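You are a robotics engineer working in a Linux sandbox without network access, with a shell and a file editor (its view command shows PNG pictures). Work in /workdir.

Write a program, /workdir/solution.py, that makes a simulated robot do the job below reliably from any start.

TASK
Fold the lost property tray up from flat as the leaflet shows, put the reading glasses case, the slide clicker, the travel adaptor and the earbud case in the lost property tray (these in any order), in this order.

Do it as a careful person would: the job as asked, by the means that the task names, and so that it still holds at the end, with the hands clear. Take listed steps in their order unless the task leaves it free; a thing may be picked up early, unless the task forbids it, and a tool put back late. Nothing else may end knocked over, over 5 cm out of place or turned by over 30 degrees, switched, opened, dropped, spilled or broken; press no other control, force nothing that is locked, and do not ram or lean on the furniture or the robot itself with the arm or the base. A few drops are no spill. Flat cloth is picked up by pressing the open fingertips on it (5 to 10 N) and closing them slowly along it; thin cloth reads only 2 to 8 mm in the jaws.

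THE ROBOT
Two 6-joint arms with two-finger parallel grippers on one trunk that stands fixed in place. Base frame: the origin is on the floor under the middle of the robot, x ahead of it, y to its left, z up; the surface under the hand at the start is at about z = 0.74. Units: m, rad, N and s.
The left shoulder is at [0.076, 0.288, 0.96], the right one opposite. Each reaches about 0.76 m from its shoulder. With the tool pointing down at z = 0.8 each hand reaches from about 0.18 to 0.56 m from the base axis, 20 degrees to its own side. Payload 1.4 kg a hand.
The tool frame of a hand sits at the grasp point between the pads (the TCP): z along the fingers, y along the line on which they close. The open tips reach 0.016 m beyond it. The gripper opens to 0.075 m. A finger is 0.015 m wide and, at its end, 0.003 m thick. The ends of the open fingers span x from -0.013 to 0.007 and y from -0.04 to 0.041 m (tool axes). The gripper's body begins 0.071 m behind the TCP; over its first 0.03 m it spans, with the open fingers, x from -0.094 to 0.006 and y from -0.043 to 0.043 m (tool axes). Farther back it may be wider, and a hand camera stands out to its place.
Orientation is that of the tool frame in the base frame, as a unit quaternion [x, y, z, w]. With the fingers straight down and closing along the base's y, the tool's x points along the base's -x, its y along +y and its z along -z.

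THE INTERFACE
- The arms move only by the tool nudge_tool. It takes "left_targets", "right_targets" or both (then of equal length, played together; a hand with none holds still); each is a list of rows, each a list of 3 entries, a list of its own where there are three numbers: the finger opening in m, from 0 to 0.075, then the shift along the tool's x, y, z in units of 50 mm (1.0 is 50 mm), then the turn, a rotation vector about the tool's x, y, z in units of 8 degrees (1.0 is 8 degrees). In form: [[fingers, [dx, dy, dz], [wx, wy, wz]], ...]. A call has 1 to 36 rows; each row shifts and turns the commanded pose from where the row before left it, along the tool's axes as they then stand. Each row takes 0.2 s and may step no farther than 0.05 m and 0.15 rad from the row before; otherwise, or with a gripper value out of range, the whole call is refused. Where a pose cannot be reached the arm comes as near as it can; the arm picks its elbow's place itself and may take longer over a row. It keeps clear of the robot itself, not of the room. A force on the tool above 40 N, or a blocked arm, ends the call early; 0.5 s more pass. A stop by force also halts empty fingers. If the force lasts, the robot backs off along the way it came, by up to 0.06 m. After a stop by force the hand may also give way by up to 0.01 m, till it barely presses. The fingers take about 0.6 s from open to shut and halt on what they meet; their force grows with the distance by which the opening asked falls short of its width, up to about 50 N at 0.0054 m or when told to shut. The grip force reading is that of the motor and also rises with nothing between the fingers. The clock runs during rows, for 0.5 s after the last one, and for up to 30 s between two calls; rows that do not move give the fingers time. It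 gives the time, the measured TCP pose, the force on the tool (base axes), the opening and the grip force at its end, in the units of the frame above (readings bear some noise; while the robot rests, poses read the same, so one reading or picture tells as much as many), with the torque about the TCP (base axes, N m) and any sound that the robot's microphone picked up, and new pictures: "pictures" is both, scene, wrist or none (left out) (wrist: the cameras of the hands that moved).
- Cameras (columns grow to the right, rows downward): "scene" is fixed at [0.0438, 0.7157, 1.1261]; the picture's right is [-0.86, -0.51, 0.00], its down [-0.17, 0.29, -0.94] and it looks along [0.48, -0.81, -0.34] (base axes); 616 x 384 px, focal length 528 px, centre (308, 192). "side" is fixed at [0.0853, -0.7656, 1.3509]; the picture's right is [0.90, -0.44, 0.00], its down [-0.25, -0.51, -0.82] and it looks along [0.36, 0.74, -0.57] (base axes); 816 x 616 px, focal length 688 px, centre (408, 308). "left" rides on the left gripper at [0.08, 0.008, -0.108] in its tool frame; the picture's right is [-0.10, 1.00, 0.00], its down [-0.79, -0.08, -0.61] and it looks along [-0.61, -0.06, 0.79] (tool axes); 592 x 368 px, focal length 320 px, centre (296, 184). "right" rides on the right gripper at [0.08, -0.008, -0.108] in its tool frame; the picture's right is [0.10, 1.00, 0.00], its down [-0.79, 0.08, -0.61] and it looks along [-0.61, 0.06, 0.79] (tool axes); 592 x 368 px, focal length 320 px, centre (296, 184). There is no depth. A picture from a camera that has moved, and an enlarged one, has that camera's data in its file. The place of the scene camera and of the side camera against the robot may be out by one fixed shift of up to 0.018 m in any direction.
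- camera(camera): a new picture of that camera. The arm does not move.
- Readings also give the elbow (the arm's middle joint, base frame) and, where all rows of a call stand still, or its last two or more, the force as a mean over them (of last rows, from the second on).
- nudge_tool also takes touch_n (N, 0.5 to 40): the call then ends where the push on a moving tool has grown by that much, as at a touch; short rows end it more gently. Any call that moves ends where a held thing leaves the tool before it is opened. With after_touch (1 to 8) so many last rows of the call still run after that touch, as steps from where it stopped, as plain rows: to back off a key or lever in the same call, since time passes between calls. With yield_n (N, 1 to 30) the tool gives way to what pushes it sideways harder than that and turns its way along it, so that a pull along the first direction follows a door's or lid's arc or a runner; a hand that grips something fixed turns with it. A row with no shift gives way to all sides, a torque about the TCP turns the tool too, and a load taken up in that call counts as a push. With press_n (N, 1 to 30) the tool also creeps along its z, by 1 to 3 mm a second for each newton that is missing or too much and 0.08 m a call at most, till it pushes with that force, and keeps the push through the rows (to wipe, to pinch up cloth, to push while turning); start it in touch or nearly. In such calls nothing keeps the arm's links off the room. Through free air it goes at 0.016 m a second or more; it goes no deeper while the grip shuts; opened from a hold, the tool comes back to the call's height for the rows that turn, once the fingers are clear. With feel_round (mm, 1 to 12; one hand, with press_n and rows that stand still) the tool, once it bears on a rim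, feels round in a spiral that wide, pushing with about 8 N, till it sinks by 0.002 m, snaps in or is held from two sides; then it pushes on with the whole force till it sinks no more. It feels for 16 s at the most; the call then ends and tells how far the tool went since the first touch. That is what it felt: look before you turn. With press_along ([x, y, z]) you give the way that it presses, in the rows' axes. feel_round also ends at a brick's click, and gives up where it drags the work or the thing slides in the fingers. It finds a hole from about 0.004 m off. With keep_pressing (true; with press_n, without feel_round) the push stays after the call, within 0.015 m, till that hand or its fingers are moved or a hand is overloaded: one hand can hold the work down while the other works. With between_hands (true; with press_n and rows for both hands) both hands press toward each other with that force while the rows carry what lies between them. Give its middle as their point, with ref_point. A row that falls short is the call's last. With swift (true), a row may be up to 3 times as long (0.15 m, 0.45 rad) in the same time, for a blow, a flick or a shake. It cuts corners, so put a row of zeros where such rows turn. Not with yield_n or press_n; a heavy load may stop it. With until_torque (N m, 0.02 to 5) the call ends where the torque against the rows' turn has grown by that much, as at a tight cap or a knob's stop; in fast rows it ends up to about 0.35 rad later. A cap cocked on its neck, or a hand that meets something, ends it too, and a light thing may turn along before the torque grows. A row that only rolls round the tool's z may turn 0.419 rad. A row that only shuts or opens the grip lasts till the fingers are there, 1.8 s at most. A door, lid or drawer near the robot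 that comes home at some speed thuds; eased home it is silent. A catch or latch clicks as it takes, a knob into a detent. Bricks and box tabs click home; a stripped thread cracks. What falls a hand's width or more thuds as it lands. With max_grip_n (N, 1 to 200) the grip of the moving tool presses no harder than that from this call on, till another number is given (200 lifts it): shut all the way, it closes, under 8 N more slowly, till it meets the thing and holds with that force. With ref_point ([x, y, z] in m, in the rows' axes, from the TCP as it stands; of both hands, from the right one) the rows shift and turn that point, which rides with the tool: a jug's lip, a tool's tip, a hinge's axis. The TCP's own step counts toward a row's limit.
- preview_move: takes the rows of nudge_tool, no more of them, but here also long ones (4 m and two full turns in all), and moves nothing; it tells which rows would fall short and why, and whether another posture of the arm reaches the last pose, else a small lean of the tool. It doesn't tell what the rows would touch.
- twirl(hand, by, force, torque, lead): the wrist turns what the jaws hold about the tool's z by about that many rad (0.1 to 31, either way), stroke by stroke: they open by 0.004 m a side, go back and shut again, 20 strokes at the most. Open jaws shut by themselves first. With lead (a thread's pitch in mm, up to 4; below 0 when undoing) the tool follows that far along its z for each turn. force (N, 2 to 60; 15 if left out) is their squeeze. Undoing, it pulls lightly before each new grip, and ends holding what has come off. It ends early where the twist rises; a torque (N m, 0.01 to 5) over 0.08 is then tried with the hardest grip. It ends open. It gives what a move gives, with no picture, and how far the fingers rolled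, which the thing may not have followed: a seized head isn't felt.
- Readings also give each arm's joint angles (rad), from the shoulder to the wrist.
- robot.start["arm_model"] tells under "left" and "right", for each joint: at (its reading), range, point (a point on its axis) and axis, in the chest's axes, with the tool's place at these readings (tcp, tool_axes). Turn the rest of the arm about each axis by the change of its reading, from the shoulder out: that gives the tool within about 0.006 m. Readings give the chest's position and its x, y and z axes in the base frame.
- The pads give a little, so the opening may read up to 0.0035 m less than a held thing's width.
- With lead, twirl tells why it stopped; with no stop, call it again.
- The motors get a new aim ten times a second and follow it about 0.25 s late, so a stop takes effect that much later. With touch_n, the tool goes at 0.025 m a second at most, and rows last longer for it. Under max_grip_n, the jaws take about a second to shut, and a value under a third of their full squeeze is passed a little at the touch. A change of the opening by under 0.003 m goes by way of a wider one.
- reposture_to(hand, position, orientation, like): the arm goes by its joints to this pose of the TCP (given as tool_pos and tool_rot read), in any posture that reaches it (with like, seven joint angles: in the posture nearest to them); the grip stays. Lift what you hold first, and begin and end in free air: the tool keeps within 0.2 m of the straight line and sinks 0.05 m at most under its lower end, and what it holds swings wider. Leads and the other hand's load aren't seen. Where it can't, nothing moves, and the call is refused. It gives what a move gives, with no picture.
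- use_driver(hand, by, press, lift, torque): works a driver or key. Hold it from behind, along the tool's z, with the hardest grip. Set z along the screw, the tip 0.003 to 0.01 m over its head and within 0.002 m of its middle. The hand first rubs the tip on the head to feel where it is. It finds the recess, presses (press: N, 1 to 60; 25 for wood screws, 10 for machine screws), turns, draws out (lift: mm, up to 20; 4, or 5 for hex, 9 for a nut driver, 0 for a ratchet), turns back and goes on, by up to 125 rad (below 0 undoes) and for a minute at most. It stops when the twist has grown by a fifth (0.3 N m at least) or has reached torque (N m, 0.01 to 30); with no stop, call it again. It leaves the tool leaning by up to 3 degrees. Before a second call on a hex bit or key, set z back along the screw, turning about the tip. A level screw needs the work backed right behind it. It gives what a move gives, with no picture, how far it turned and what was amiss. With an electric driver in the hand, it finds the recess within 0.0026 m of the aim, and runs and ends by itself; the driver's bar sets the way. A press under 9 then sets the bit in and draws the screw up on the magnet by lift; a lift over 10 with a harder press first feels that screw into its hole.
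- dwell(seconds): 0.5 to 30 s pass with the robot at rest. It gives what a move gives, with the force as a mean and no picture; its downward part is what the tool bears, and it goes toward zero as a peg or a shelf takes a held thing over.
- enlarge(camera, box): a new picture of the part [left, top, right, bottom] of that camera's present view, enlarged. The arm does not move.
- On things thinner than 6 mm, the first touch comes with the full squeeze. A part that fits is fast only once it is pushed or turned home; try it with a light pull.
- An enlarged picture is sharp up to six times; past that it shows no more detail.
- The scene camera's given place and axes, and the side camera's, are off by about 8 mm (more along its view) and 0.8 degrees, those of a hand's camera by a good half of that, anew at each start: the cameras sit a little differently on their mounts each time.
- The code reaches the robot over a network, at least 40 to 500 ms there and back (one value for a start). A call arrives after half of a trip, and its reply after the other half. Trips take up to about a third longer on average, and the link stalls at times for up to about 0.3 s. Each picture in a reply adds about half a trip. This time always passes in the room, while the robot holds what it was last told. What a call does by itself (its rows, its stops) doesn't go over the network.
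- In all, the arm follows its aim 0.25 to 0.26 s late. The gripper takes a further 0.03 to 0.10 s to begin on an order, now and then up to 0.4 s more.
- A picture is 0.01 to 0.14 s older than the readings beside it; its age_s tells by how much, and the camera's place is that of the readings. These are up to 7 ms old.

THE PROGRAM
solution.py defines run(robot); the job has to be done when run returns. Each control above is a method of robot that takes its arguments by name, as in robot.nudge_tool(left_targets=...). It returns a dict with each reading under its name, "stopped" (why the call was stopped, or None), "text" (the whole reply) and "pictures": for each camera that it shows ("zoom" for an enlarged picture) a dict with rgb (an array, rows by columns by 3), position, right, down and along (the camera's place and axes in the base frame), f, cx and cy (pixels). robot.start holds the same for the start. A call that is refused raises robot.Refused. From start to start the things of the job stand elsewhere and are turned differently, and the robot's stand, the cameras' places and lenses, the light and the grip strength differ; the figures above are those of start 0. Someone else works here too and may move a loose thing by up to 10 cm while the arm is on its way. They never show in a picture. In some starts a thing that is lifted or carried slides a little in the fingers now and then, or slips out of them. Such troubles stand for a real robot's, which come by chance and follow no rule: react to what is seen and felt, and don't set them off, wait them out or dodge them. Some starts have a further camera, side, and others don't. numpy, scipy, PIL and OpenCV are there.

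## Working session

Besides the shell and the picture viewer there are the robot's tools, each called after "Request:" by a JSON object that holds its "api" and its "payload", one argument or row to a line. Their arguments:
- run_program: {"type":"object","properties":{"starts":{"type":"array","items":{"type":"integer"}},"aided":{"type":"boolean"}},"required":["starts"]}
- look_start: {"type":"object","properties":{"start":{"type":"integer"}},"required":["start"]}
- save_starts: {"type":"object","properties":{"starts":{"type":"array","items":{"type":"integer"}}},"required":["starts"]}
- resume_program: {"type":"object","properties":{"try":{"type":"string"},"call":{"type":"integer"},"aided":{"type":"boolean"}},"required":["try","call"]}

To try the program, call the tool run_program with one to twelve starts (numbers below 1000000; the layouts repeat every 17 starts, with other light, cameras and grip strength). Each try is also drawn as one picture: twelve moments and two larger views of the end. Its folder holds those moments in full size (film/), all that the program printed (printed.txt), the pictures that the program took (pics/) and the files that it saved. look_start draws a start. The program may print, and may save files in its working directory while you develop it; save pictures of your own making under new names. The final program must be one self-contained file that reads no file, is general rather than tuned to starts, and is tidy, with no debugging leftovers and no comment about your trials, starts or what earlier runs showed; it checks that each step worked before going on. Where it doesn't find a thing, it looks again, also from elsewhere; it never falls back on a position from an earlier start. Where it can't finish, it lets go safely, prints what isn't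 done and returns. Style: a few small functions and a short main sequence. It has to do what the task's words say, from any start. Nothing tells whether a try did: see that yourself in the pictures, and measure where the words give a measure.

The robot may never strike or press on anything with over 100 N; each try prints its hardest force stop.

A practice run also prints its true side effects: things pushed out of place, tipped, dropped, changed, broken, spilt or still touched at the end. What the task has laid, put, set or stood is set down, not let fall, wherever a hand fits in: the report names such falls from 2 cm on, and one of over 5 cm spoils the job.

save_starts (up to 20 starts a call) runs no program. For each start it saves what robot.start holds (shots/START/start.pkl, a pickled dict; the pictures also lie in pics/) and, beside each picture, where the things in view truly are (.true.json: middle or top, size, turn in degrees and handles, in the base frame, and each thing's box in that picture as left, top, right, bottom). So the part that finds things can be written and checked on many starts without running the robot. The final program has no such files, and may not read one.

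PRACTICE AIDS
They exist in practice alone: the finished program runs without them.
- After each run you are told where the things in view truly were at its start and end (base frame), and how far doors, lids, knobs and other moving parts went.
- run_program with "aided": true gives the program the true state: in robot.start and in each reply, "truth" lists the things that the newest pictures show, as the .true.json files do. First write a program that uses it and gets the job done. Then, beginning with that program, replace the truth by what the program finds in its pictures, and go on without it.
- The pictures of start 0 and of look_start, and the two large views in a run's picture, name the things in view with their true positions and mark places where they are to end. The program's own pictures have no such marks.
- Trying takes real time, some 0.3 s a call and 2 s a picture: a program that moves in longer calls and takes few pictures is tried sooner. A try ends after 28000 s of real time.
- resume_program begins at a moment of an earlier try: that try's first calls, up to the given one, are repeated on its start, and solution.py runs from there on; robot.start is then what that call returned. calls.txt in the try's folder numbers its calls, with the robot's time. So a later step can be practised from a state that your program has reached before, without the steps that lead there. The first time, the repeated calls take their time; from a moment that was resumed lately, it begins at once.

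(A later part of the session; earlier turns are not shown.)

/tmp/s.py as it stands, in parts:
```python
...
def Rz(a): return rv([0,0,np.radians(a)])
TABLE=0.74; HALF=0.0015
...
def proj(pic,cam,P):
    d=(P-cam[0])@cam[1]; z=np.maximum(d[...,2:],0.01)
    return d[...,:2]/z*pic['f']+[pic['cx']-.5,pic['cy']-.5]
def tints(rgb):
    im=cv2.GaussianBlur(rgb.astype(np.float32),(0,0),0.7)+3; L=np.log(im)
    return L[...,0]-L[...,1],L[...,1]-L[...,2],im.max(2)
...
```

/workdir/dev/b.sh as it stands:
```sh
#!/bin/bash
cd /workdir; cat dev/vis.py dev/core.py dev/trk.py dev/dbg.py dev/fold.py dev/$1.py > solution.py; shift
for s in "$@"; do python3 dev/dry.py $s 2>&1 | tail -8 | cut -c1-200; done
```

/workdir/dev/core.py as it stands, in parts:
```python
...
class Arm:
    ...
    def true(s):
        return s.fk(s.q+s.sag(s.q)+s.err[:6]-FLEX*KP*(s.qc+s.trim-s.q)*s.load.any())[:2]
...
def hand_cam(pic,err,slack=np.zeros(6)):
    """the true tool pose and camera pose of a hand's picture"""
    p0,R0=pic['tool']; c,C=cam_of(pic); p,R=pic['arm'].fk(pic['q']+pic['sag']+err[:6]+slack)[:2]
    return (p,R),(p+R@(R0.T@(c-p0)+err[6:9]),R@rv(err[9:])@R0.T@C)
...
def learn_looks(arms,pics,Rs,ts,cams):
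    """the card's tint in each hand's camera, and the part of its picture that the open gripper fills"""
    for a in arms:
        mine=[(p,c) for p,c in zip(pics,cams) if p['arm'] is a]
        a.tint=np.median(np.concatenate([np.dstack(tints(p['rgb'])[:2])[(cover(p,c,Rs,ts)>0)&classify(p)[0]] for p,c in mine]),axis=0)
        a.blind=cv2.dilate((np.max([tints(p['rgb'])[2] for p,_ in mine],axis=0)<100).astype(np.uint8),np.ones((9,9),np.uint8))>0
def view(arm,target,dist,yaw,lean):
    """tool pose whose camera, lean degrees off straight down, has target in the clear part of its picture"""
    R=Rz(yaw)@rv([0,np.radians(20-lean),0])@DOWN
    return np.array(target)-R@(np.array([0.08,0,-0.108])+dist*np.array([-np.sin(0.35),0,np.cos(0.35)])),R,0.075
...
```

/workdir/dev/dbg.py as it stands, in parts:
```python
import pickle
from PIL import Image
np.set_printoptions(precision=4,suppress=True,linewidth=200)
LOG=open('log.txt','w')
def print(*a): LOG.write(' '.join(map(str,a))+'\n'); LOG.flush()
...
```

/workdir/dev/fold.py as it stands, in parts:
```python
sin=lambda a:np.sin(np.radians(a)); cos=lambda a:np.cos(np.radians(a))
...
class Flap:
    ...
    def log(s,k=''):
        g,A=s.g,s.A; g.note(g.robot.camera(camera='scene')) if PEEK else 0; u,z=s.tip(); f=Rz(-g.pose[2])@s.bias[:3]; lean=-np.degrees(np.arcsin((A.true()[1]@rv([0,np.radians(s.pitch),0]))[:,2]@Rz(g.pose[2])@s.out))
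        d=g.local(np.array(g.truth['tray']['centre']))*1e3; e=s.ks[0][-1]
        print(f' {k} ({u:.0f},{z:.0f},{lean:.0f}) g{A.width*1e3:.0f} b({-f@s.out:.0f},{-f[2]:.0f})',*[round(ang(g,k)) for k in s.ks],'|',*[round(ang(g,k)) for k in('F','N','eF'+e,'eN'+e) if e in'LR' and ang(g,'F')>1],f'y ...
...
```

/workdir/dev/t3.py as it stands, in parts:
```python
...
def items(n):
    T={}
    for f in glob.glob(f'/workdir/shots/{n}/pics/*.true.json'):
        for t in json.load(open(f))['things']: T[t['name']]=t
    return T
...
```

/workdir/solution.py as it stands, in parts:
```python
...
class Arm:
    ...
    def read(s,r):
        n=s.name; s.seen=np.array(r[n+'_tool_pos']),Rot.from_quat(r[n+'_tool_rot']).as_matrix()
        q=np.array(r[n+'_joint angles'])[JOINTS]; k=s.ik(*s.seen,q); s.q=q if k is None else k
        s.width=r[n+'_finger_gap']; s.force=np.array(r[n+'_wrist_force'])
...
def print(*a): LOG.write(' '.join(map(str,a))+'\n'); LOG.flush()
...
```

```bash
cd /workdir; for d in runs/101_start{4,6,7,14,15,16} runs/102_start{20,24,26,29,30,31,33}; do echo "$d $(sed -n '1,/CKPT lever/p' $d/log.txt | awk '/^ (32|54) /{printf "%s%s:%s/%s%s ",$1,$2,$5,$6,$8} /^STOP/{printf "STOP "} /^F=/{printf "=> %s %s | ",$1,$2}')" | cut -c10-230; done; cat runs/102_start30/calls.txt | sed -n 45,62p | tr '\n' ';'; ls runs/102_start30/film runs/102_start26/film | tr '\n' ' '
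```

```text
start4 32(179,102,3):28/4y-0 54(97,143,11):6/1y9 => F=0.9 N=9.7 | 32(173,101,4):26/24y-18 54(106,161,7):52/23y-40 => F=17.9 N=14.1 | 
start6 32(177,99,4):27/4y-4 54(121,158,4):52/3y-25 => F=0.9 N=17.1 | 32(160,100,6):25/38y-15 54(104,155,7):49/34y-35 => F=16.1 N=22.5 | 
start7 32(179,99,3):28/4y-11 STOP 54(122,117,9):6/1y2 => F=0.9 N=8.9 | 32(179,97,2):24/22y-8 54(122,157,3):48/22y-27 => F=15.3 N=13.4 | 
start14 32(177,101,4):28/4y-12 54(121,157,4):52/4y-32 => F=1.0 N=17.6 | 32(158,101,6):26/37y-8 54(100,157,8):50/33y-29 => F=16.4 N=22.4 | 
start15 32(178,103,4):28/4y-0 STOP 54(124,124,8):7/1y13 => F=0.9 N=9.5 | 32(177,96,3):24/24y-19 54(120,157,3):48/24y-38 => F=14.9 N=14.0 | 
start16 32(176,101,4):27/4y-4 54(83,143,13):6/1y5 => F=1.0 N=9.6 | 32(173,99,4):26/24y-14 54(109,158,6):51/23y-35 => F=16.7 N=14.2 | 
start20 32(178,104,3):29/4y-9 54(95,144,11):6/1y1 => F=0.9 N=9.9 | 32(171,98,4):25/24y-12 54(106,158,6):51/23y-33 => F=16.8 N=14.4 | 
start24 STOP 32(175,104,4):29/4y-12 STOP 54(107,142,9):9/1y-0 => F=0.9 N=12.5 | 32(174,95,3):24/32y-6 54(112,153,4):49/31y-27 => F=15.4 N=18.0 | 
start26 32(179,102,3):29/4y-10 STOP 54(122,125,9):7/1y3 => F=0.9 N=10.0 | 32(181,93,1):24/26y-8 54(114,154,4):50/25y-30 => F=16.3 N=14.7 | 
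start29 32(180,103,3):29/4y-6 STOP 54(121,123,10):7/1y8 => F=0.9 N=9.7 | 32(178,95,2):24/25y-13 54(110,151,4):51/24y-36 => F=17.1 N=14.1 | 
start30 32(175,101,4):28/4y-18 STOP 54(106,139,8):9/1y-6 => F=1.0 N=12.0 | 32(175,94,3):22/30y1 54(116,157,4):47/30y-19 => F=15.0 N=17.3 | 
start31 32(180,101,3):29/4y-13 STOP 54(126,127,8):8/1y1 => F=0.9 N=10.1 | 32(182,92,1):23/27y-5 54(117,155,3):49/26y-27 => F=16.1 N=14.8 | 
start33 32(175,102,4):27/4y-5 54(85,144,13):6/1y4 => F=1.0 N=8.7 | 32(171,100,4):26/21y-14 54(111,161,6):51/21y-34 => F=16.8 N=12.9 | 
45 79.9 s nudge_tool;46 81.6 s nudge_tool;47 85.0 s nudge_tool;48 88.2 s nudge_tool;49 89.4 s nudge_tool;50 90.6 s nudge_tool;51 92.2 s nudge_tool;52 94.3 s nudge_tool;53 95.3 s nudge_tool;54 97.5 s nudge_tool;55 99.7 s nudge_tool;56 101.6 s nudge_tool;57 103.4 s nudge_tool;58 105.6 s nudge_tool;59 107.3 s nudge_tool;60 108.7 s nudge_tool;61 110.3 s nudge_tool;62 111.8 s nudge_tool;runs/102_start26/film: 00_0s.png 01_27s.png 02_64s.png 03_87s.png 04_126s.png 05_161s.png 06_234s.png 07_290s.png 08_418s.png 09_516s.png 10_652s.png 11_684s.png  runs/102_start30/film: 00_0s.png 01_27s.png 02_53s.png 03_77s.png 04_100s.png 05_125s.png 06_159s.png 07_199s.png 08_248s.png 09_324s.png 10_403s.png 11_470s.png 
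```

```bash
cd /workdir; sed -n 483p runs/102_start26/solution.py; cat > dev/t13.py <<'E'
__name__='x'; import pickle,glob,json,sys
for f in('vis','core'): exec(open(f'/workdir/dev/{f}.py').read())
def load(d):
    st=pickle.load(open(d+'/cal.pkl','rb'))[2]; arms={n:Arm(n,st) for n in('left','right')}; D=pickle.load(open(d+'/items.pkl','rb'))
    for p in D: p['arm']=arms[p['arm']]; p['arm'].tint,p['arm'].blind,p['arm'].err=p['tint'],p['blind'],p['err']
    return D
ALL={d[-2:]:load(d) for d in sorted(glob.glob('/workdir/runs/102_*'))}
E
cat > dev/t14.py <<'E'
exec(open('/workdir/dev/t13.py').read())
for p in ALL['24']: print(p['tag'],p['arm'].name,p['tool'][0].round(3),p['q'].round(2))
ims=[p['rgb'] for D in ALL.values() for p in D if p['tag']=='earbud case']+[p['rgb'] for k in('24','29') for p in ALL[k] if p['tag']=='wide']
ims=[cv2.resize(i,(400,249),interpolation=cv2.INTER_AREA) for i in ims]; ims+=[ims[0]*0]*(-len(ims)%4)
cv2.imwrite('/workdir/dev/m1.png',np.vstack([np.hstack(ims[i:i+4]) for i in range(0,len(ims),4)])[...,::-1])
E
python3 dev/t14.py; sed -n 14,30p runs/102_start24/calls.txt | tr '\n' ';'
```

```text
        g.go({A:lean(P,step,0,12,-0.042-0.00035*r)},max_grip_n=200,ang=0.07); L.append(B(P))
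wide left [0.201 0.381 0.989] [-0.41 -0.25  2.01  1.4   1.58 -0.36]
wide left [0.344 0.402 0.988] [-0.26  0.28  1.48  1.41  1.58 -0.56]
wide left [0.45  0.366 0.978] [-0.17  0.52  1.16  1.31  1.59  0.05]
reading glasses case left [0.581 0.215 0.846] [0.17 0.96 0.95 0.89 1.64 0.21]
earbud case left [0.223 0.225 0.841] [0.4  0.01 2.41 0.76 1.59 0.17]
wide right [ 0.204 -0.384  0.987] [-0.41 -0.26  2.02  1.37  1.57 -0.47]
wide right [ 0.359 -0.4    0.984] [-0.24  0.28  1.48  1.36  1.56 -0.65]
wide right [ 0.461 -0.366  0.977] [-0.16  0.53  1.15  1.27  1.56 -0.05]
slide clicker right [ 0.369 -0.382  0.84 ] [-0.14  0.38  1.95  0.8   1.57 -1.03]
travel adaptor right [ 0.311 -0.495  0.841] [-0.68  0.45  1.84  0.84  1.57  0.15]
card tray leaflet right [ 0.619 -0.142  0.891] [0.15 0.94 0.91 0.85 1.41 1.43]
14 31.1 s nudge_tool;15 33.0 s nudge_tool;16 34.9 s nudge_tool;17 36.6 s nudge_tool;18 39.4 s nudge_tool;19 41.8 s nudge_tool;20 43.6 s nudge_tool;21 45.1 s nudge_tool;22 46.7 s nudge_tool;23 48.5 s nudge_tool;24 50.4 s nudge_tool;25 52.1 s nudge_tool;26 54.3 s nudge_tool;27 56.1 s nudge_tool;28 58.5 s nudge_tool;29 61.1 s nudge_tool;30 64.0 s nudge_tool;
```

View /workdir/dev/m1.png

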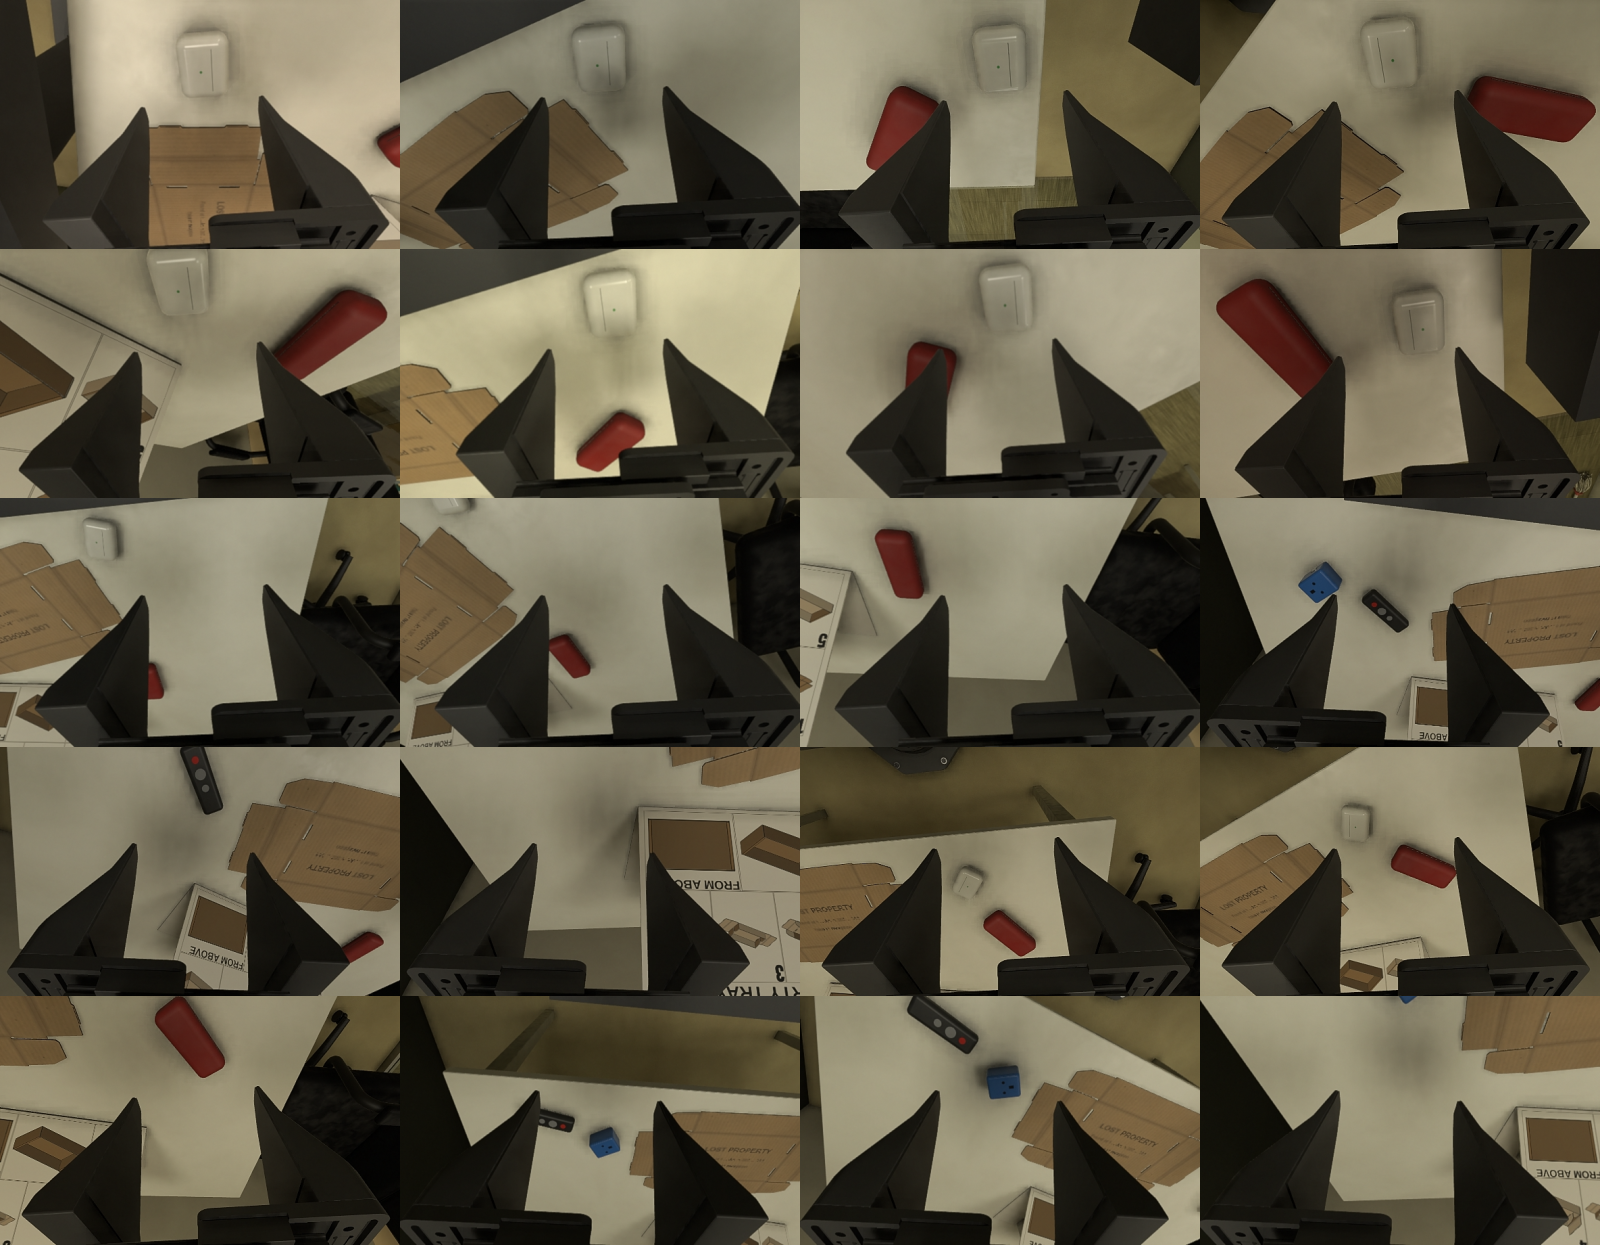

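```bash
cd /workdir; cat > dev/t14.py <<'E'
exec(open('/workdir/dev/t13.py').read())
def hull(p,t,grow=0):
    s=np.array(t['size'])/2+[grow,grow,0]; P=np.array([(a,b,c) for a in(-1,1) for b in(-1,1) for c in(-1,1)])*s@Rz(t['yaw']).T+t['centre']
    m=np.zeros(p['rgb'].shape[:2],np.uint8); cv2.fillConvexPoly(m,cv2.convexHull(proj(p,hand_cam(p,p['err'])[1],P).round().astype(np.int32)),1); return (m>0)&~p['blind']
for k,D in ALL.items():
    T=D[-1]['truth']; print(k,[(n,t['centre'],t['size'],t['yaw']) for n,t in T.items() if 'leaf' in n])
    for n,t in T.items():
        if n in('tray','inside') or 'leaf' in n: continue
        p=next((p for p in D if p['tag']==n),None)
        if p is None: continue
        F=np.dstack(tints(p['rgb'])); a=np.median(F[hull(p,t,-0.012)],axis=0); b=np.median(F[hull(p,t,0.035)&~hull(p,t,0.012)],axis=0)
        print('   ',n[:4],(a-b)[:2].round(2),round(a[2]/b[2],2),end='')
    print(b.round(2))
import glob
for n in range(17):
    T={t['name']:t for f in glob.glob(f'/workdir/shots/{n}/pics/*.true.json') for t in json.load(open(f))['things']}
    print(n,[(t['centre'],t['size'],t['yaw']) for k,t in T.items() if 'leaf' in k],end=' ')
E
python3 dev/t14.py; ls shots/4/pics
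```

```text
20 [('card tray leaflet', [0.764, -0.007, 0.873], [0.42, 0.193, 0.265], -86.0)]
    read [ 0.74 -0.  ] 0.57    slid [-0.01 -0.06] 0.31    trav [-0.58 -0.57] 0.6    earb [-0.01 -0.02] 0.94[7.0000e-02 1.7000e-01 1.8353e+02]
24 [('card tray leaflet', [0.683, -0.104, 0.873], [0.42, 0.193, 0.265], -96.0)]
    read [1.   0.02] 0.67    slid [-0.02 -0.07] 0.47    trav [-0.58 -0.58] 0.66    earb [-0.01 -0.02] 1.04[3.0000e-02 1.6000e-01 1.3144e+02]
26 []
    read [ 0.81 -0.01] 0.62    slid [-0.   -0.05] 0.31    trav [-0.51 -0.55] 0.57    earb [-0.01 -0.03] 0.97[4.0000e-02 2.0000e-01 1.3958e+02]
29 []
    read [ 0.78 -0.01] 0.75    slid [-0.01 -0.06] 0.41    trav [-0.59 -0.58] 0.58    earb [-0.01 -0.02] 0.95[6.000e-02 2.300e-01 1.351e+02]
30 [('card tray leaflet', [0.758, 0.075, 0.873], [0.42, 0.193, 0.265], -97.0)]
    read [0.91 0.  ] 0.68    slid [-0.   -0.04] 0.28    trav [-0.52 -0.56] 0.52    earb [-0.01 -0.03] 0.97[6.0000e-02 2.2000e-01 1.4434e+02]
31 []
    read [0.82 0.01] 0.67    slid [-0.01 -0.03] 0.22    trav [-0.51 -0.53] 0.53    earb [-0.01 -0.02] 1.06[4.000e-02 2.200e-01 1.854e+02]
32 [('card tray leaflet', [0.784, -0.177, 0.873], [0.42, 0.193, 0.265], -93.0)]
    read [1.01 0.05] 0.57    slid [-0.01 -0.07] 0.35    trav [-0.53 -0.55] 0.65    earb [-0.   -0.01] 0.9[5.0000e-02 1.9000e-01 1.4725e+02]
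33 [('card tray leaflet', [0.74, 0.054, 0.873], [0.42, 0.193, 0.265], -100.0)]
    read [0.83 0.01] 0.63    slid [0.01 0.02] 0.19    trav [-0.57 -0.58] 0.58    earb [ 0. -0.] 0.82[8.0000e-02 2.2000e-01 1.2851e+02]
0 [] 1 [] 2 [] 3 [] 4 [] 5 [] 6 [] 7 [] 8 [] 9 [] 10 [] 11 [] 12 [] 13 [] 14 [] 15 [] 16 [] 000_left.json
000_left.png
000_left.true.json
000_right.json
000_right.png
000_right.true.json
000_scene.json
000_scene.png
000_scene.true.json
000_side.json
000_side.png
000_side.true.json
```

```bash
cd /workdir; cat > dev/item.py <<'E'
ITEMS={'earbud case':(0.060,0.046,0.024),'travel adaptor':(0.054,0.044,0.038),'reading glasses case':(0.125,0.052,0.032),'slide clicker':(0.105,0.034,0.020)}
def marks(pic):
    """per pixel: in sight, bare table, and the look of each item"""
    if 'marks' not in pic:
        rg,gb,v=tints(pic['rgb']); t=pic['arm'].tint-[0.16,0.22]; rg,gb=rg-t[0],gb-t[1]; seen=~pic['arm'].blind
        pale=seen&(np.abs(rg)<0.08)&(np.abs(gb)<0.13); level=np.percentile(v[pale],75) if pale.any() else 150
        pale&=v>0.5*level; L=cv2.GaussianBlur(np.log(pic['rgb'].astype(np.float32).sum(2)+30),(0,0),1.3)
        ridge=np.abs(L-cv2.GaussianBlur(L,(0,0),3)); clear=cv2.erode(pale.astype(np.uint8),np.ones((11,11),np.uint8))>0
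        pic['marks']={'seen':seen,'table':pale,'smooth':clear*np.clip(1.5-ridge/0.008,0,1),'earbud case':clear*np.clip(ridge/0.015,0,1),'travel adaptor':seen&(rg<-0.25)&(gb<-0.25),'reading glasses case':seen&(rg>0.45)&(gb<0.25),'slide clicker':seen&(v<0.5*level)&(rg<0.3)&(gb>-0.25)}
    return pic['marks']
def plan_view(pics,keys,corner,shape,cell,z):
    P=np.dstack([*(np.indices(shape)*cell+np.reshape(corner,(2,1,1))),np.full(shape,TABLE+z)]); total=np.zeros((len(keys)+1,*shape),np.float32)
    for pic in pics:
        cam=hand_cam(pic,pic['err'])[1]; uv=proj(pic,cam,P).astype(np.float32); ahead=(P-cam[0])@cam[1][:,2]>0.05
        total+=[cv2.remap(marks(pic)[k].astype(np.float32),uv[...,0],uv[...,1],cv2.INTER_LINEAR)*ahead for k in('seen',*keys)]
    return total/np.maximum(total[0],1)
def locate(pics,name,middle=(0.47,0),half=(0.35,0.7),cell=0.004,turn=10,z=0):
    a,b,h=ITEMS[name]; pad=0.1; corner=np.subtract(middle,half)-pad; shape=tuple((2*(np.array(half)+pad)/cell).astype(int))
    seen,mine,table,smooth=plan_view(pics,(name,'table','smooth'),corner,shape,cell,z+h*0.55); n=int(0.1/cell); X,Y=(np.indices((2*n+1,2*n+1))-n)*cell; best=(-9,)
    for yaw in range(-90,90,turn):
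        u,v=np.abs(X*cos(yaw)+Y*sin(yaw))-a/2+0.008,np.abs(Y*cos(yaw)-X*sin(yaw))-b/2+0.008
        d=np.hypot(np.maximum(u,0),np.maximum(v,0))+np.minimum(np.maximum(u,v),0)-0.008
        def mean(m,lo,hi):
            k=(np.clip((d-lo)/cell+0.5,0,1)*np.clip((hi-d)/cell+0.5,0,1)).astype(np.float32); return cv2.filter2D(m,-1,k/k.sum(),borderType=cv2.BORDER_CONSTANT)
        if name=='earbud case': s=mean(1.3*mine-0.3*seen,-0.004,0.004)+0.6*mean(smooth-0.5*seen,0.014,0.024)+0.5*mean(table-seen,-1,0.012)
        else: s=mean(1.5*mine-0.5*seen,-1,0)-mean(mine,0.002,0.016)+0.3*mean(table-seen,0.008,0.024)
        _,top,_,(j,i)=cv2.minMaxLoc(s[n:-n,n:-n]); best=max(best,(top,*(corner+cell*(np.array([i,j])+n)),yaw))
    return best[0],np.array(best[1:])
E
cat > dev/t14.py <<'E'
exec(open('/workdir/dev/t13.py').read()); sin=lambda a:np.sin(np.radians(a)); cos=lambda a:np.cos(np.radians(a)); exec(open('/workdir/dev/item.py').read()); import time
ims=[]; t0=time.time()
for k,D in ALL.items():
    T=D[-1]['truth']; W=[p for p in D if p['tag']=='wide']; out=[]
    for n in ITEMS:
        t=T[n]; true=np.r_[t['centre'][:2],t['yaw']+90*(t['size'][1]>t['size'][0])]; E=lambda p:f"{(p[0]-true[0])*1e3:.0f},{(p[1]-true[1])*1e3:.0f},{(p[2]-true[2]+90)%180-90:.0f}"
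        s,p=locate(W,n); s2,p2=locate([q for q in D if q['tag']==n],n,true[:2],(0.1,0.1),0.002,4)
        s0,_=locate([q for q in W if q['arm'].side*true[1]<0],n,(0.47,-np.sign(true[1])*0.4),(0.35,0.3))
        out.append(f"{n[:3]} {s:.2f}({E(p)}) {s2:.2f}({E(p2)}) no{s0:.2f}")
    print(k,' | '.join(out)); m=plan_view(W,('earbud case','table','smooth'),(0.05,-0.75),(200,375),0.004,0.01); ims.append((np.dstack([m[3]*0.5+0.2*m[0],m[2]*0.5,m[1]])*255).astype(np.uint8)[::-1,::-1])
print(time.time()-t0); cv2.imwrite('/workdir/dev/m1.png',np.vstack([np.hstack(ims[i:i+4]) for i in(0,4)]))
E
python3 dev/t14.py
```

```text
20 ear 0.80(-10,20,8) 0.90(4,0,-2) no0.49 | tra 0.79(1,-5,3) 0.97(2,-8,-3) no0.00 | rea 0.59(-1,0,-3) 0.91(2,-4,-1) no0.00 | sli 0.78(-280,461,66) 0.83(-2,0,-2) no0.78
24 ear 0.65(461,-131,6) 0.44(2,6,78) no0.49 | tra 0.78(0,-7,2) 0.80(-4,-8,2) no0.00 | rea 0.69(2,-4,0) 0.57(2,-6,2) no0.00 | sli 0.79(-205,242,43) 0.66(-2,-2,-1) no0.44
26 ear 0.82(9,-2,-2) 0.75(2,4,-2) no0.43 | tra 0.70(-3,-2,-1) 0.77(-8,2,-1) no0.00 | rea 0.67(4,-1,-5) 0.91(6,2,-1) no0.00 | sli 0.72(-12,-7,-2) 0.70(-8,-6,-8) no0.66
29 ear 0.59(-4,9,-86) 0.53(-8,-2,12) no0.55 | tra 0.75(4,0,-1) 0.79(4,-6,1) no0.00 | rea 0.87(-9,6,2) 0.70(58,32,4) no0.00 | sli 0.74(1,2,3) 0.83(0,2,1) no0.52
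30 ear 0.69(113,51,-11) 0.80(12,-2,-3) no0.54 | tra 0.66(5,-6,-9) 0.89(6,0,-1) no0.00 | rea 0.76(9,-10,2) 0.88(14,-2,0) no0.00 | sli 0.59(-0,-7,3) 0.75(-0,-2,-1) no0.43
31 ear 0.91(-5,13,-2) 0.85(-2,6,-2) no0.48 | tra 0.85(18,1,-4) 0.93(20,8,2) no0.00 | rea 0.77(-7,15,-2) 0.83(-4,4,2) no0.00 | sli 0.76(-95,562,-53) 0.86(12,2,-1) no0.76
32 ear 0.83(207,-258,40) 0.85(-12,0,0) no0.57 | tra 0.76(-6,-5,-6) 0.72(-8,2,2) no0.00 | rea 0.68(-16,4,-6) 0.52(-10,0,0) no0.00 | sli 0.66(-9,0,4) 0.51(10,-6,-4) no0.53
33 ear 1.08(-18,8,-2) 0.87(-18,16,4) no0.48 | tra 0.75(3,10,-1) 0.12(2,2,-83) no0.00 | rea 0.91(-17,15,1) 0.87(-16,6,3) no0.00 | sli 0.62(-401,52,76) 0.15(-8,8,4) no0.51
21.163249492645264
```

View /workdir/dev/m1.png

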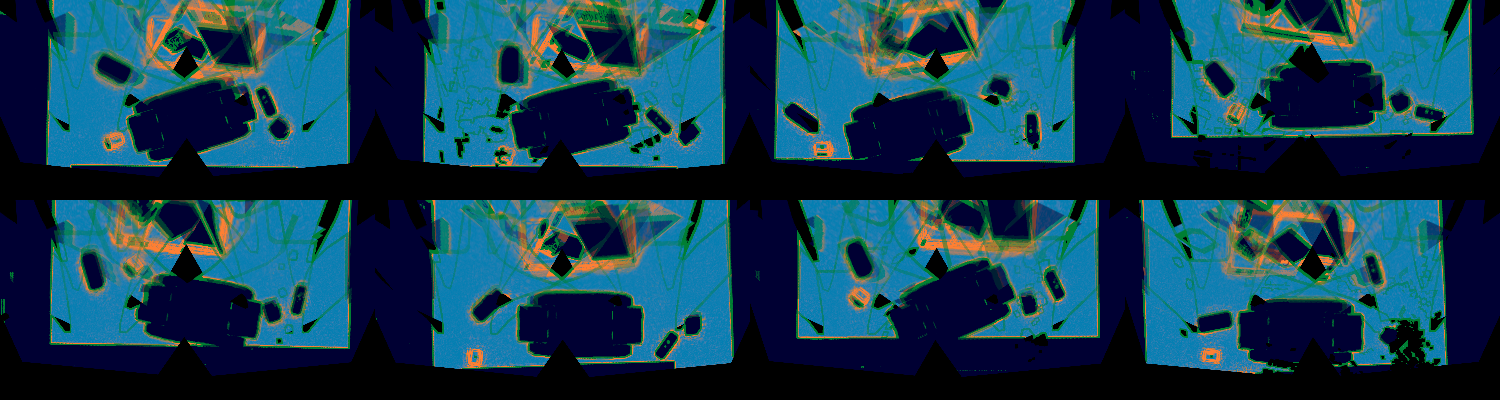

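```bash
cd /workdir; python3 - <<'E'
s=open('dev/core.py').read()
a=s.index("        a.blind=cv2.dilate("); b=s.index("def view(")
s=s[:a]+"        a.blind=gripper_mask([p for p,_ in mine])\ndef gripper_mask(pics):\n    v=np.max([tints(p['rgb'])[2] for p in pics],axis=0); lab=cv2.connectedComponents((v<0.55*np.median(v[:100])).astype(np.uint8))[1]\n    return cv2.dilate((np.isin(lab,lab[-1])&(lab>0)).astype(np.uint8),np.ones((9,9),np.uint8))>0\n"+s[b:]
open('dev/core.py','w').write(s)
s=open('dev/t13.py').read()
s=s.replace("    return D","    from PIL import Image\n    for n,a in arms.items(): a.blind=gripper_mask([{'rgb':np.array(Image.open(f))[...,:3]} for f in sorted(glob.glob(d+f'/pics/*_{n}.png'))[1:6]])\n    return D")
open('dev/t13.py','w').write(s)
E
cat > dev/item.py <<'E'
ITEMS={'earbud case':(0.060,0.046,0.024),'travel adaptor':(0.054,0.044,0.038),'reading glasses case':(0.125,0.052,0.032),'slide clicker':(0.105,0.034,0.020)}
def marks(pic):
    """per pixel: in sight, bare table, and the look of each item"""
    if 'marks' not in pic:
        rg,gb,v=tints(pic['rgb']); t=pic['arm'].tint-[0.16,0.22]; rg,gb=rg-t[0],gb-t[1]; seen=~pic['arm'].blind
        pale=seen&(np.abs(rg)<0.08)&(np.abs(gb)<0.13); level=np.percentile(v[pale],75) if pale.any() else 150
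        pale&=v>0.5*level; L=cv2.GaussianBlur(np.log(pic['rgb'].astype(np.float32).sum(2)+30),(0,0),1.2)
        ridge=np.abs(L-cv2.GaussianBlur(L,(0,0),3)); clear=cv2.erode(pale.astype(np.uint8),np.ones((9,9),np.uint8))>0
        pic['marks']={'seen':seen,'table':pale,'light':L,'busy':clear*np.clip(ridge/0.012-0.5,0,1),'earbud case':clear,'travel adaptor':seen&(rg<-0.25)&(gb<-0.25),'reading glasses case':seen&(rg>0.45)&(gb<0.3),'slide clicker':seen&(v<0.55*level)&(np.abs(rg)<0.12)&(np.abs(gb+0.04)<0.2)}
    return pic['marks']
def plan_view(pic,keys,corner,shape,cell,z):
    P=np.dstack([*(np.indices(shape)*cell+np.reshape(corner,(2,1,1))),np.full(shape,TABLE+z)])
    cam=hand_cam(pic,pic['err'])[1]; uv=proj(pic,cam,P).astype(np.float32); ahead=(P-cam[0])@cam[1][:,2]>0.05
    return np.array([cv2.remap(marks(pic)[k].astype(np.float32),uv[...,0],uv[...,1],cv2.INTER_LINEAR)*ahead for k in keys])
def likeness(pic,name,corner,shape,cell,yaws,z):
    a,b,h=ITEMS[name]; seen,mine,table,busy,light=plan_view(pic,('seen',name,'table','busy','light'),corner,shape,cell,z+h*0.55)
    n=int((a/2+0.035)/cell); X,Y=(np.indices((2*n+1,2*n+1))-n)*cell; band=lambda d,lo,hi:np.clip((d-lo)/cell+0.5,0,1)*np.clip((hi-d)/cell+0.5,0,1)
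    mean=lambda m,k:cv2.filter2D(m.astype(np.float32),-1,(k/k.sum()).astype(np.float32),borderType=cv2.BORDER_CONSTANT)
    gx,gy=np.gradient(light,cell*1e3)*mine
    for yaw in yaws:
        U,V=X*cos(yaw)+Y*sin(yaw),Y*cos(yaw)-X*sin(yaw); u,v=np.abs(U)-a/2+0.008,np.abs(V)-b/2+0.008
        d=np.hypot(np.maximum(u,0),np.maximum(v,0))+np.minimum(np.maximum(u,v),0)-0.008
        if name=='earbud case':
            gu,gv=np.abs(gx*cos(yaw)+gy*sin(yaw)),np.abs(gy*cos(yaw)-gx*sin(yaw)); eu,ev=[np.clip(k/0.02,-1,1) for k in(gu-gv,gv-gu)]
            sides=[mean(e,band(s*P-p/2,-0.003,0.003)*band(Q,-q/2+0.006,q/2-0.006)) for e,P,Q,p,q in((eu,U,V,a,b),(ev,V,U,b,a)) for s in(1,-1)]
            yield 0.8*np.mean(sides,axis=0)+0.8*np.min(sides,axis=0)-1.5*mean(busy,band(d,0.015,0.035))-mean(seen-table,band(d,-1,0.008))
        else: yield mean(1.5*mine-0.5*seen,band(d,-1,0))-mean(mine,band(d,0.002,0.016))-0.7*mean(seen-table,band(d,0.01,0.03))-0.25*mean(1-seen,band(d,0,0.02))
def locate(pics,name,middle=(0.47,0),half=(0.35,0.7),cell=0.003,turn=10,z=0):
    pad=0.1; corner=np.subtract(middle,half)-pad; shape=tuple((2*(np.array(half)+pad)/cell).astype(int)); n=int(pad/cell); yaws=range(-90,90,turn); best=(-9,)
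    for pic in pics:
        for yaw,s in zip(yaws,likeness(pic,name,corner,shape,cell,yaws,z)):
            _,top,_,(j,i)=cv2.minMaxLoc(s[n:-n,n:-n]); best=max(best,(top,*(corner+cell*(np.array([i,j])+n)),yaw))
    return best[0],np.array(best[1:])
E
cat > dev/t14.py <<'E'
exec(open('/workdir/dev/t13.py').read()); sin=lambda a:np.sin(np.radians(a)); cos=lambda a:np.cos(np.radians(a)); exec(open('/workdir/dev/item.py').read()); import time
ims=[]; t0=time.time()
for k,D in ALL.items():
    T=D[-1]['truth']; W=[p for p in D if p['tag']=='wide']; out=[]
    for n in ITEMS:
        t=T[n]; true=np.r_[t['centre'][:2],t['yaw']+90*(t['size'][1]>t['size'][0])]; E=lambda p:f"{(p[0]-true[0])*1e3:.0f},{(p[1]-true[1])*1e3:.0f},{(p[2]-true[2]+90)%180-90:.0f}"; sg=np.sign(true[1])
        s,p=locate([q for q in W if q['arm'].side*sg>0],n,(0.47,sg*0.35),(0.35,0.35)); C=[q for q in D if q['tag']==n]; s2,p2=locate(C,n,true[:2],(0.06,0.06),0.002,4)
        s0,p0=locate([q for q in W if q['arm'].side*sg<0],n,(0.47,-sg*0.35),(0.35,0.35))
        out.append(f"{n[:3]} {s:.2f}({E(p)}) {s2:.2f}({E(p2)}) no{s0:.2f}")
        q=C[0]; im=q['rgb'].copy(); im[q['arm'].blind]//=2; P=np.array([(a,b,c) for a in(-1,1) for b in(-1,1) for c in(-1,1)])*np.array(ITEMS[n])/2@Rz(p2[2]).T+[*p2[:2],TABLE+ITEMS[n][2]/2]
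        cv2.polylines(im,[cv2.convexHull(proj(q,hand_cam(q,q['err'])[1],P).round().astype(np.int32))],True,(0,255,0),1); ims.append(im[:200,190:400])
    print(k,' | '.join(out))
print(time.time()-t0); cv2.imwrite('/workdir/dev/m1.png',np.vstack([np.hstack(ims[i::4]) for i in range(4)])[...,::-1])
E
python3 dev/t14.py
```

```text
20 ear 0.71(4,7,-2) 1.01(2,0,2) no0.17 | tra 0.87(-3,1,3) 0.97(2,-8,-3) no-0.12 | rea 0.90(-3,1,-3) 0.85(2,-4,-1) no-0.13 | sli 0.76(-4,-8,-4) 0.84(-2,-2,-2) no0.64
24 ear 0.28(7,8,86) 0.58(6,0,6) no0.18 | tra 0.74(0,-6,2) 0.94(-4,-8,-2) no-0.13 | rea 0.93(-1,-3,0) 0.56(4,-6,-2) no-0.13 | sli 0.78(-6,-4,-7) 0.81(-2,-2,-1) no0.34
26 ear 0.50(0,0,8) 0.82(4,4,-2) no0.20 | tra 0.91(-6,-1,-1) 0.94(-8,2,-1) no-0.12 | rea 0.30(2,1,-5) 0.86(6,2,-1) no-0.13 | sli 0.68(-12,-10,8) 0.71(-6,-4,0) no0.52
29 ear 0.46(-3,2,-6) 1.04(-10,0,4) no0.16 | tra 0.86(4,5,-1) 0.95(4,-6,1) no-0.12 | rea 0.93(-10,6,2) 0.67(58,32,0) no-0.13 | sli 0.76(1,0,3) 0.87(0,2,1) no0.21
30 ear 0.36(9,-9,9) 0.70(10,-2,-3) no0.17 | tra 0.77(7,-1,1) 0.88(6,0,-1) no-0.12 | rea 0.90(10,-6,2) 0.82(14,-2,0) no-0.13 | sli 0.76(-2,-5,3) 0.69(2,-4,-5) no0.36
31 ear 0.86(-6,12,-2) 0.84(-4,8,-2) no0.17 | tra 0.80(17,4,-4) 0.91(20,8,2) no-0.12 | rea 0.77(-5,18,-2) 0.76(-4,4,2) no-0.13 | sli 0.78(11,3,-3) 0.85(10,2,-1) no0.63
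32 ear 0.27(-6,-3,0) 0.74(-12,6,8) no0.24 | tra 0.86(-10,1,4) 0.95(-8,0,-2) no-0.12 | rea 0.89(-15,3,4) 0.41(-10,0,0) no-0.13 | sli 0.73(-11,-2,4) 0.71(14,-2,0) no0.13
33 ear 0.97(-21,6,-2) 0.76(-18,18,0) no0.18 | tra 0.87(8,7,-1) 0.96(10,0,1) no-0.12 | rea 0.92(-17,15,1) 0.78(-16,6,3) no-0.13 | sli 0.77(-3,9,6) 0.67(6,10,4) no0.24
99.53146958351135
```

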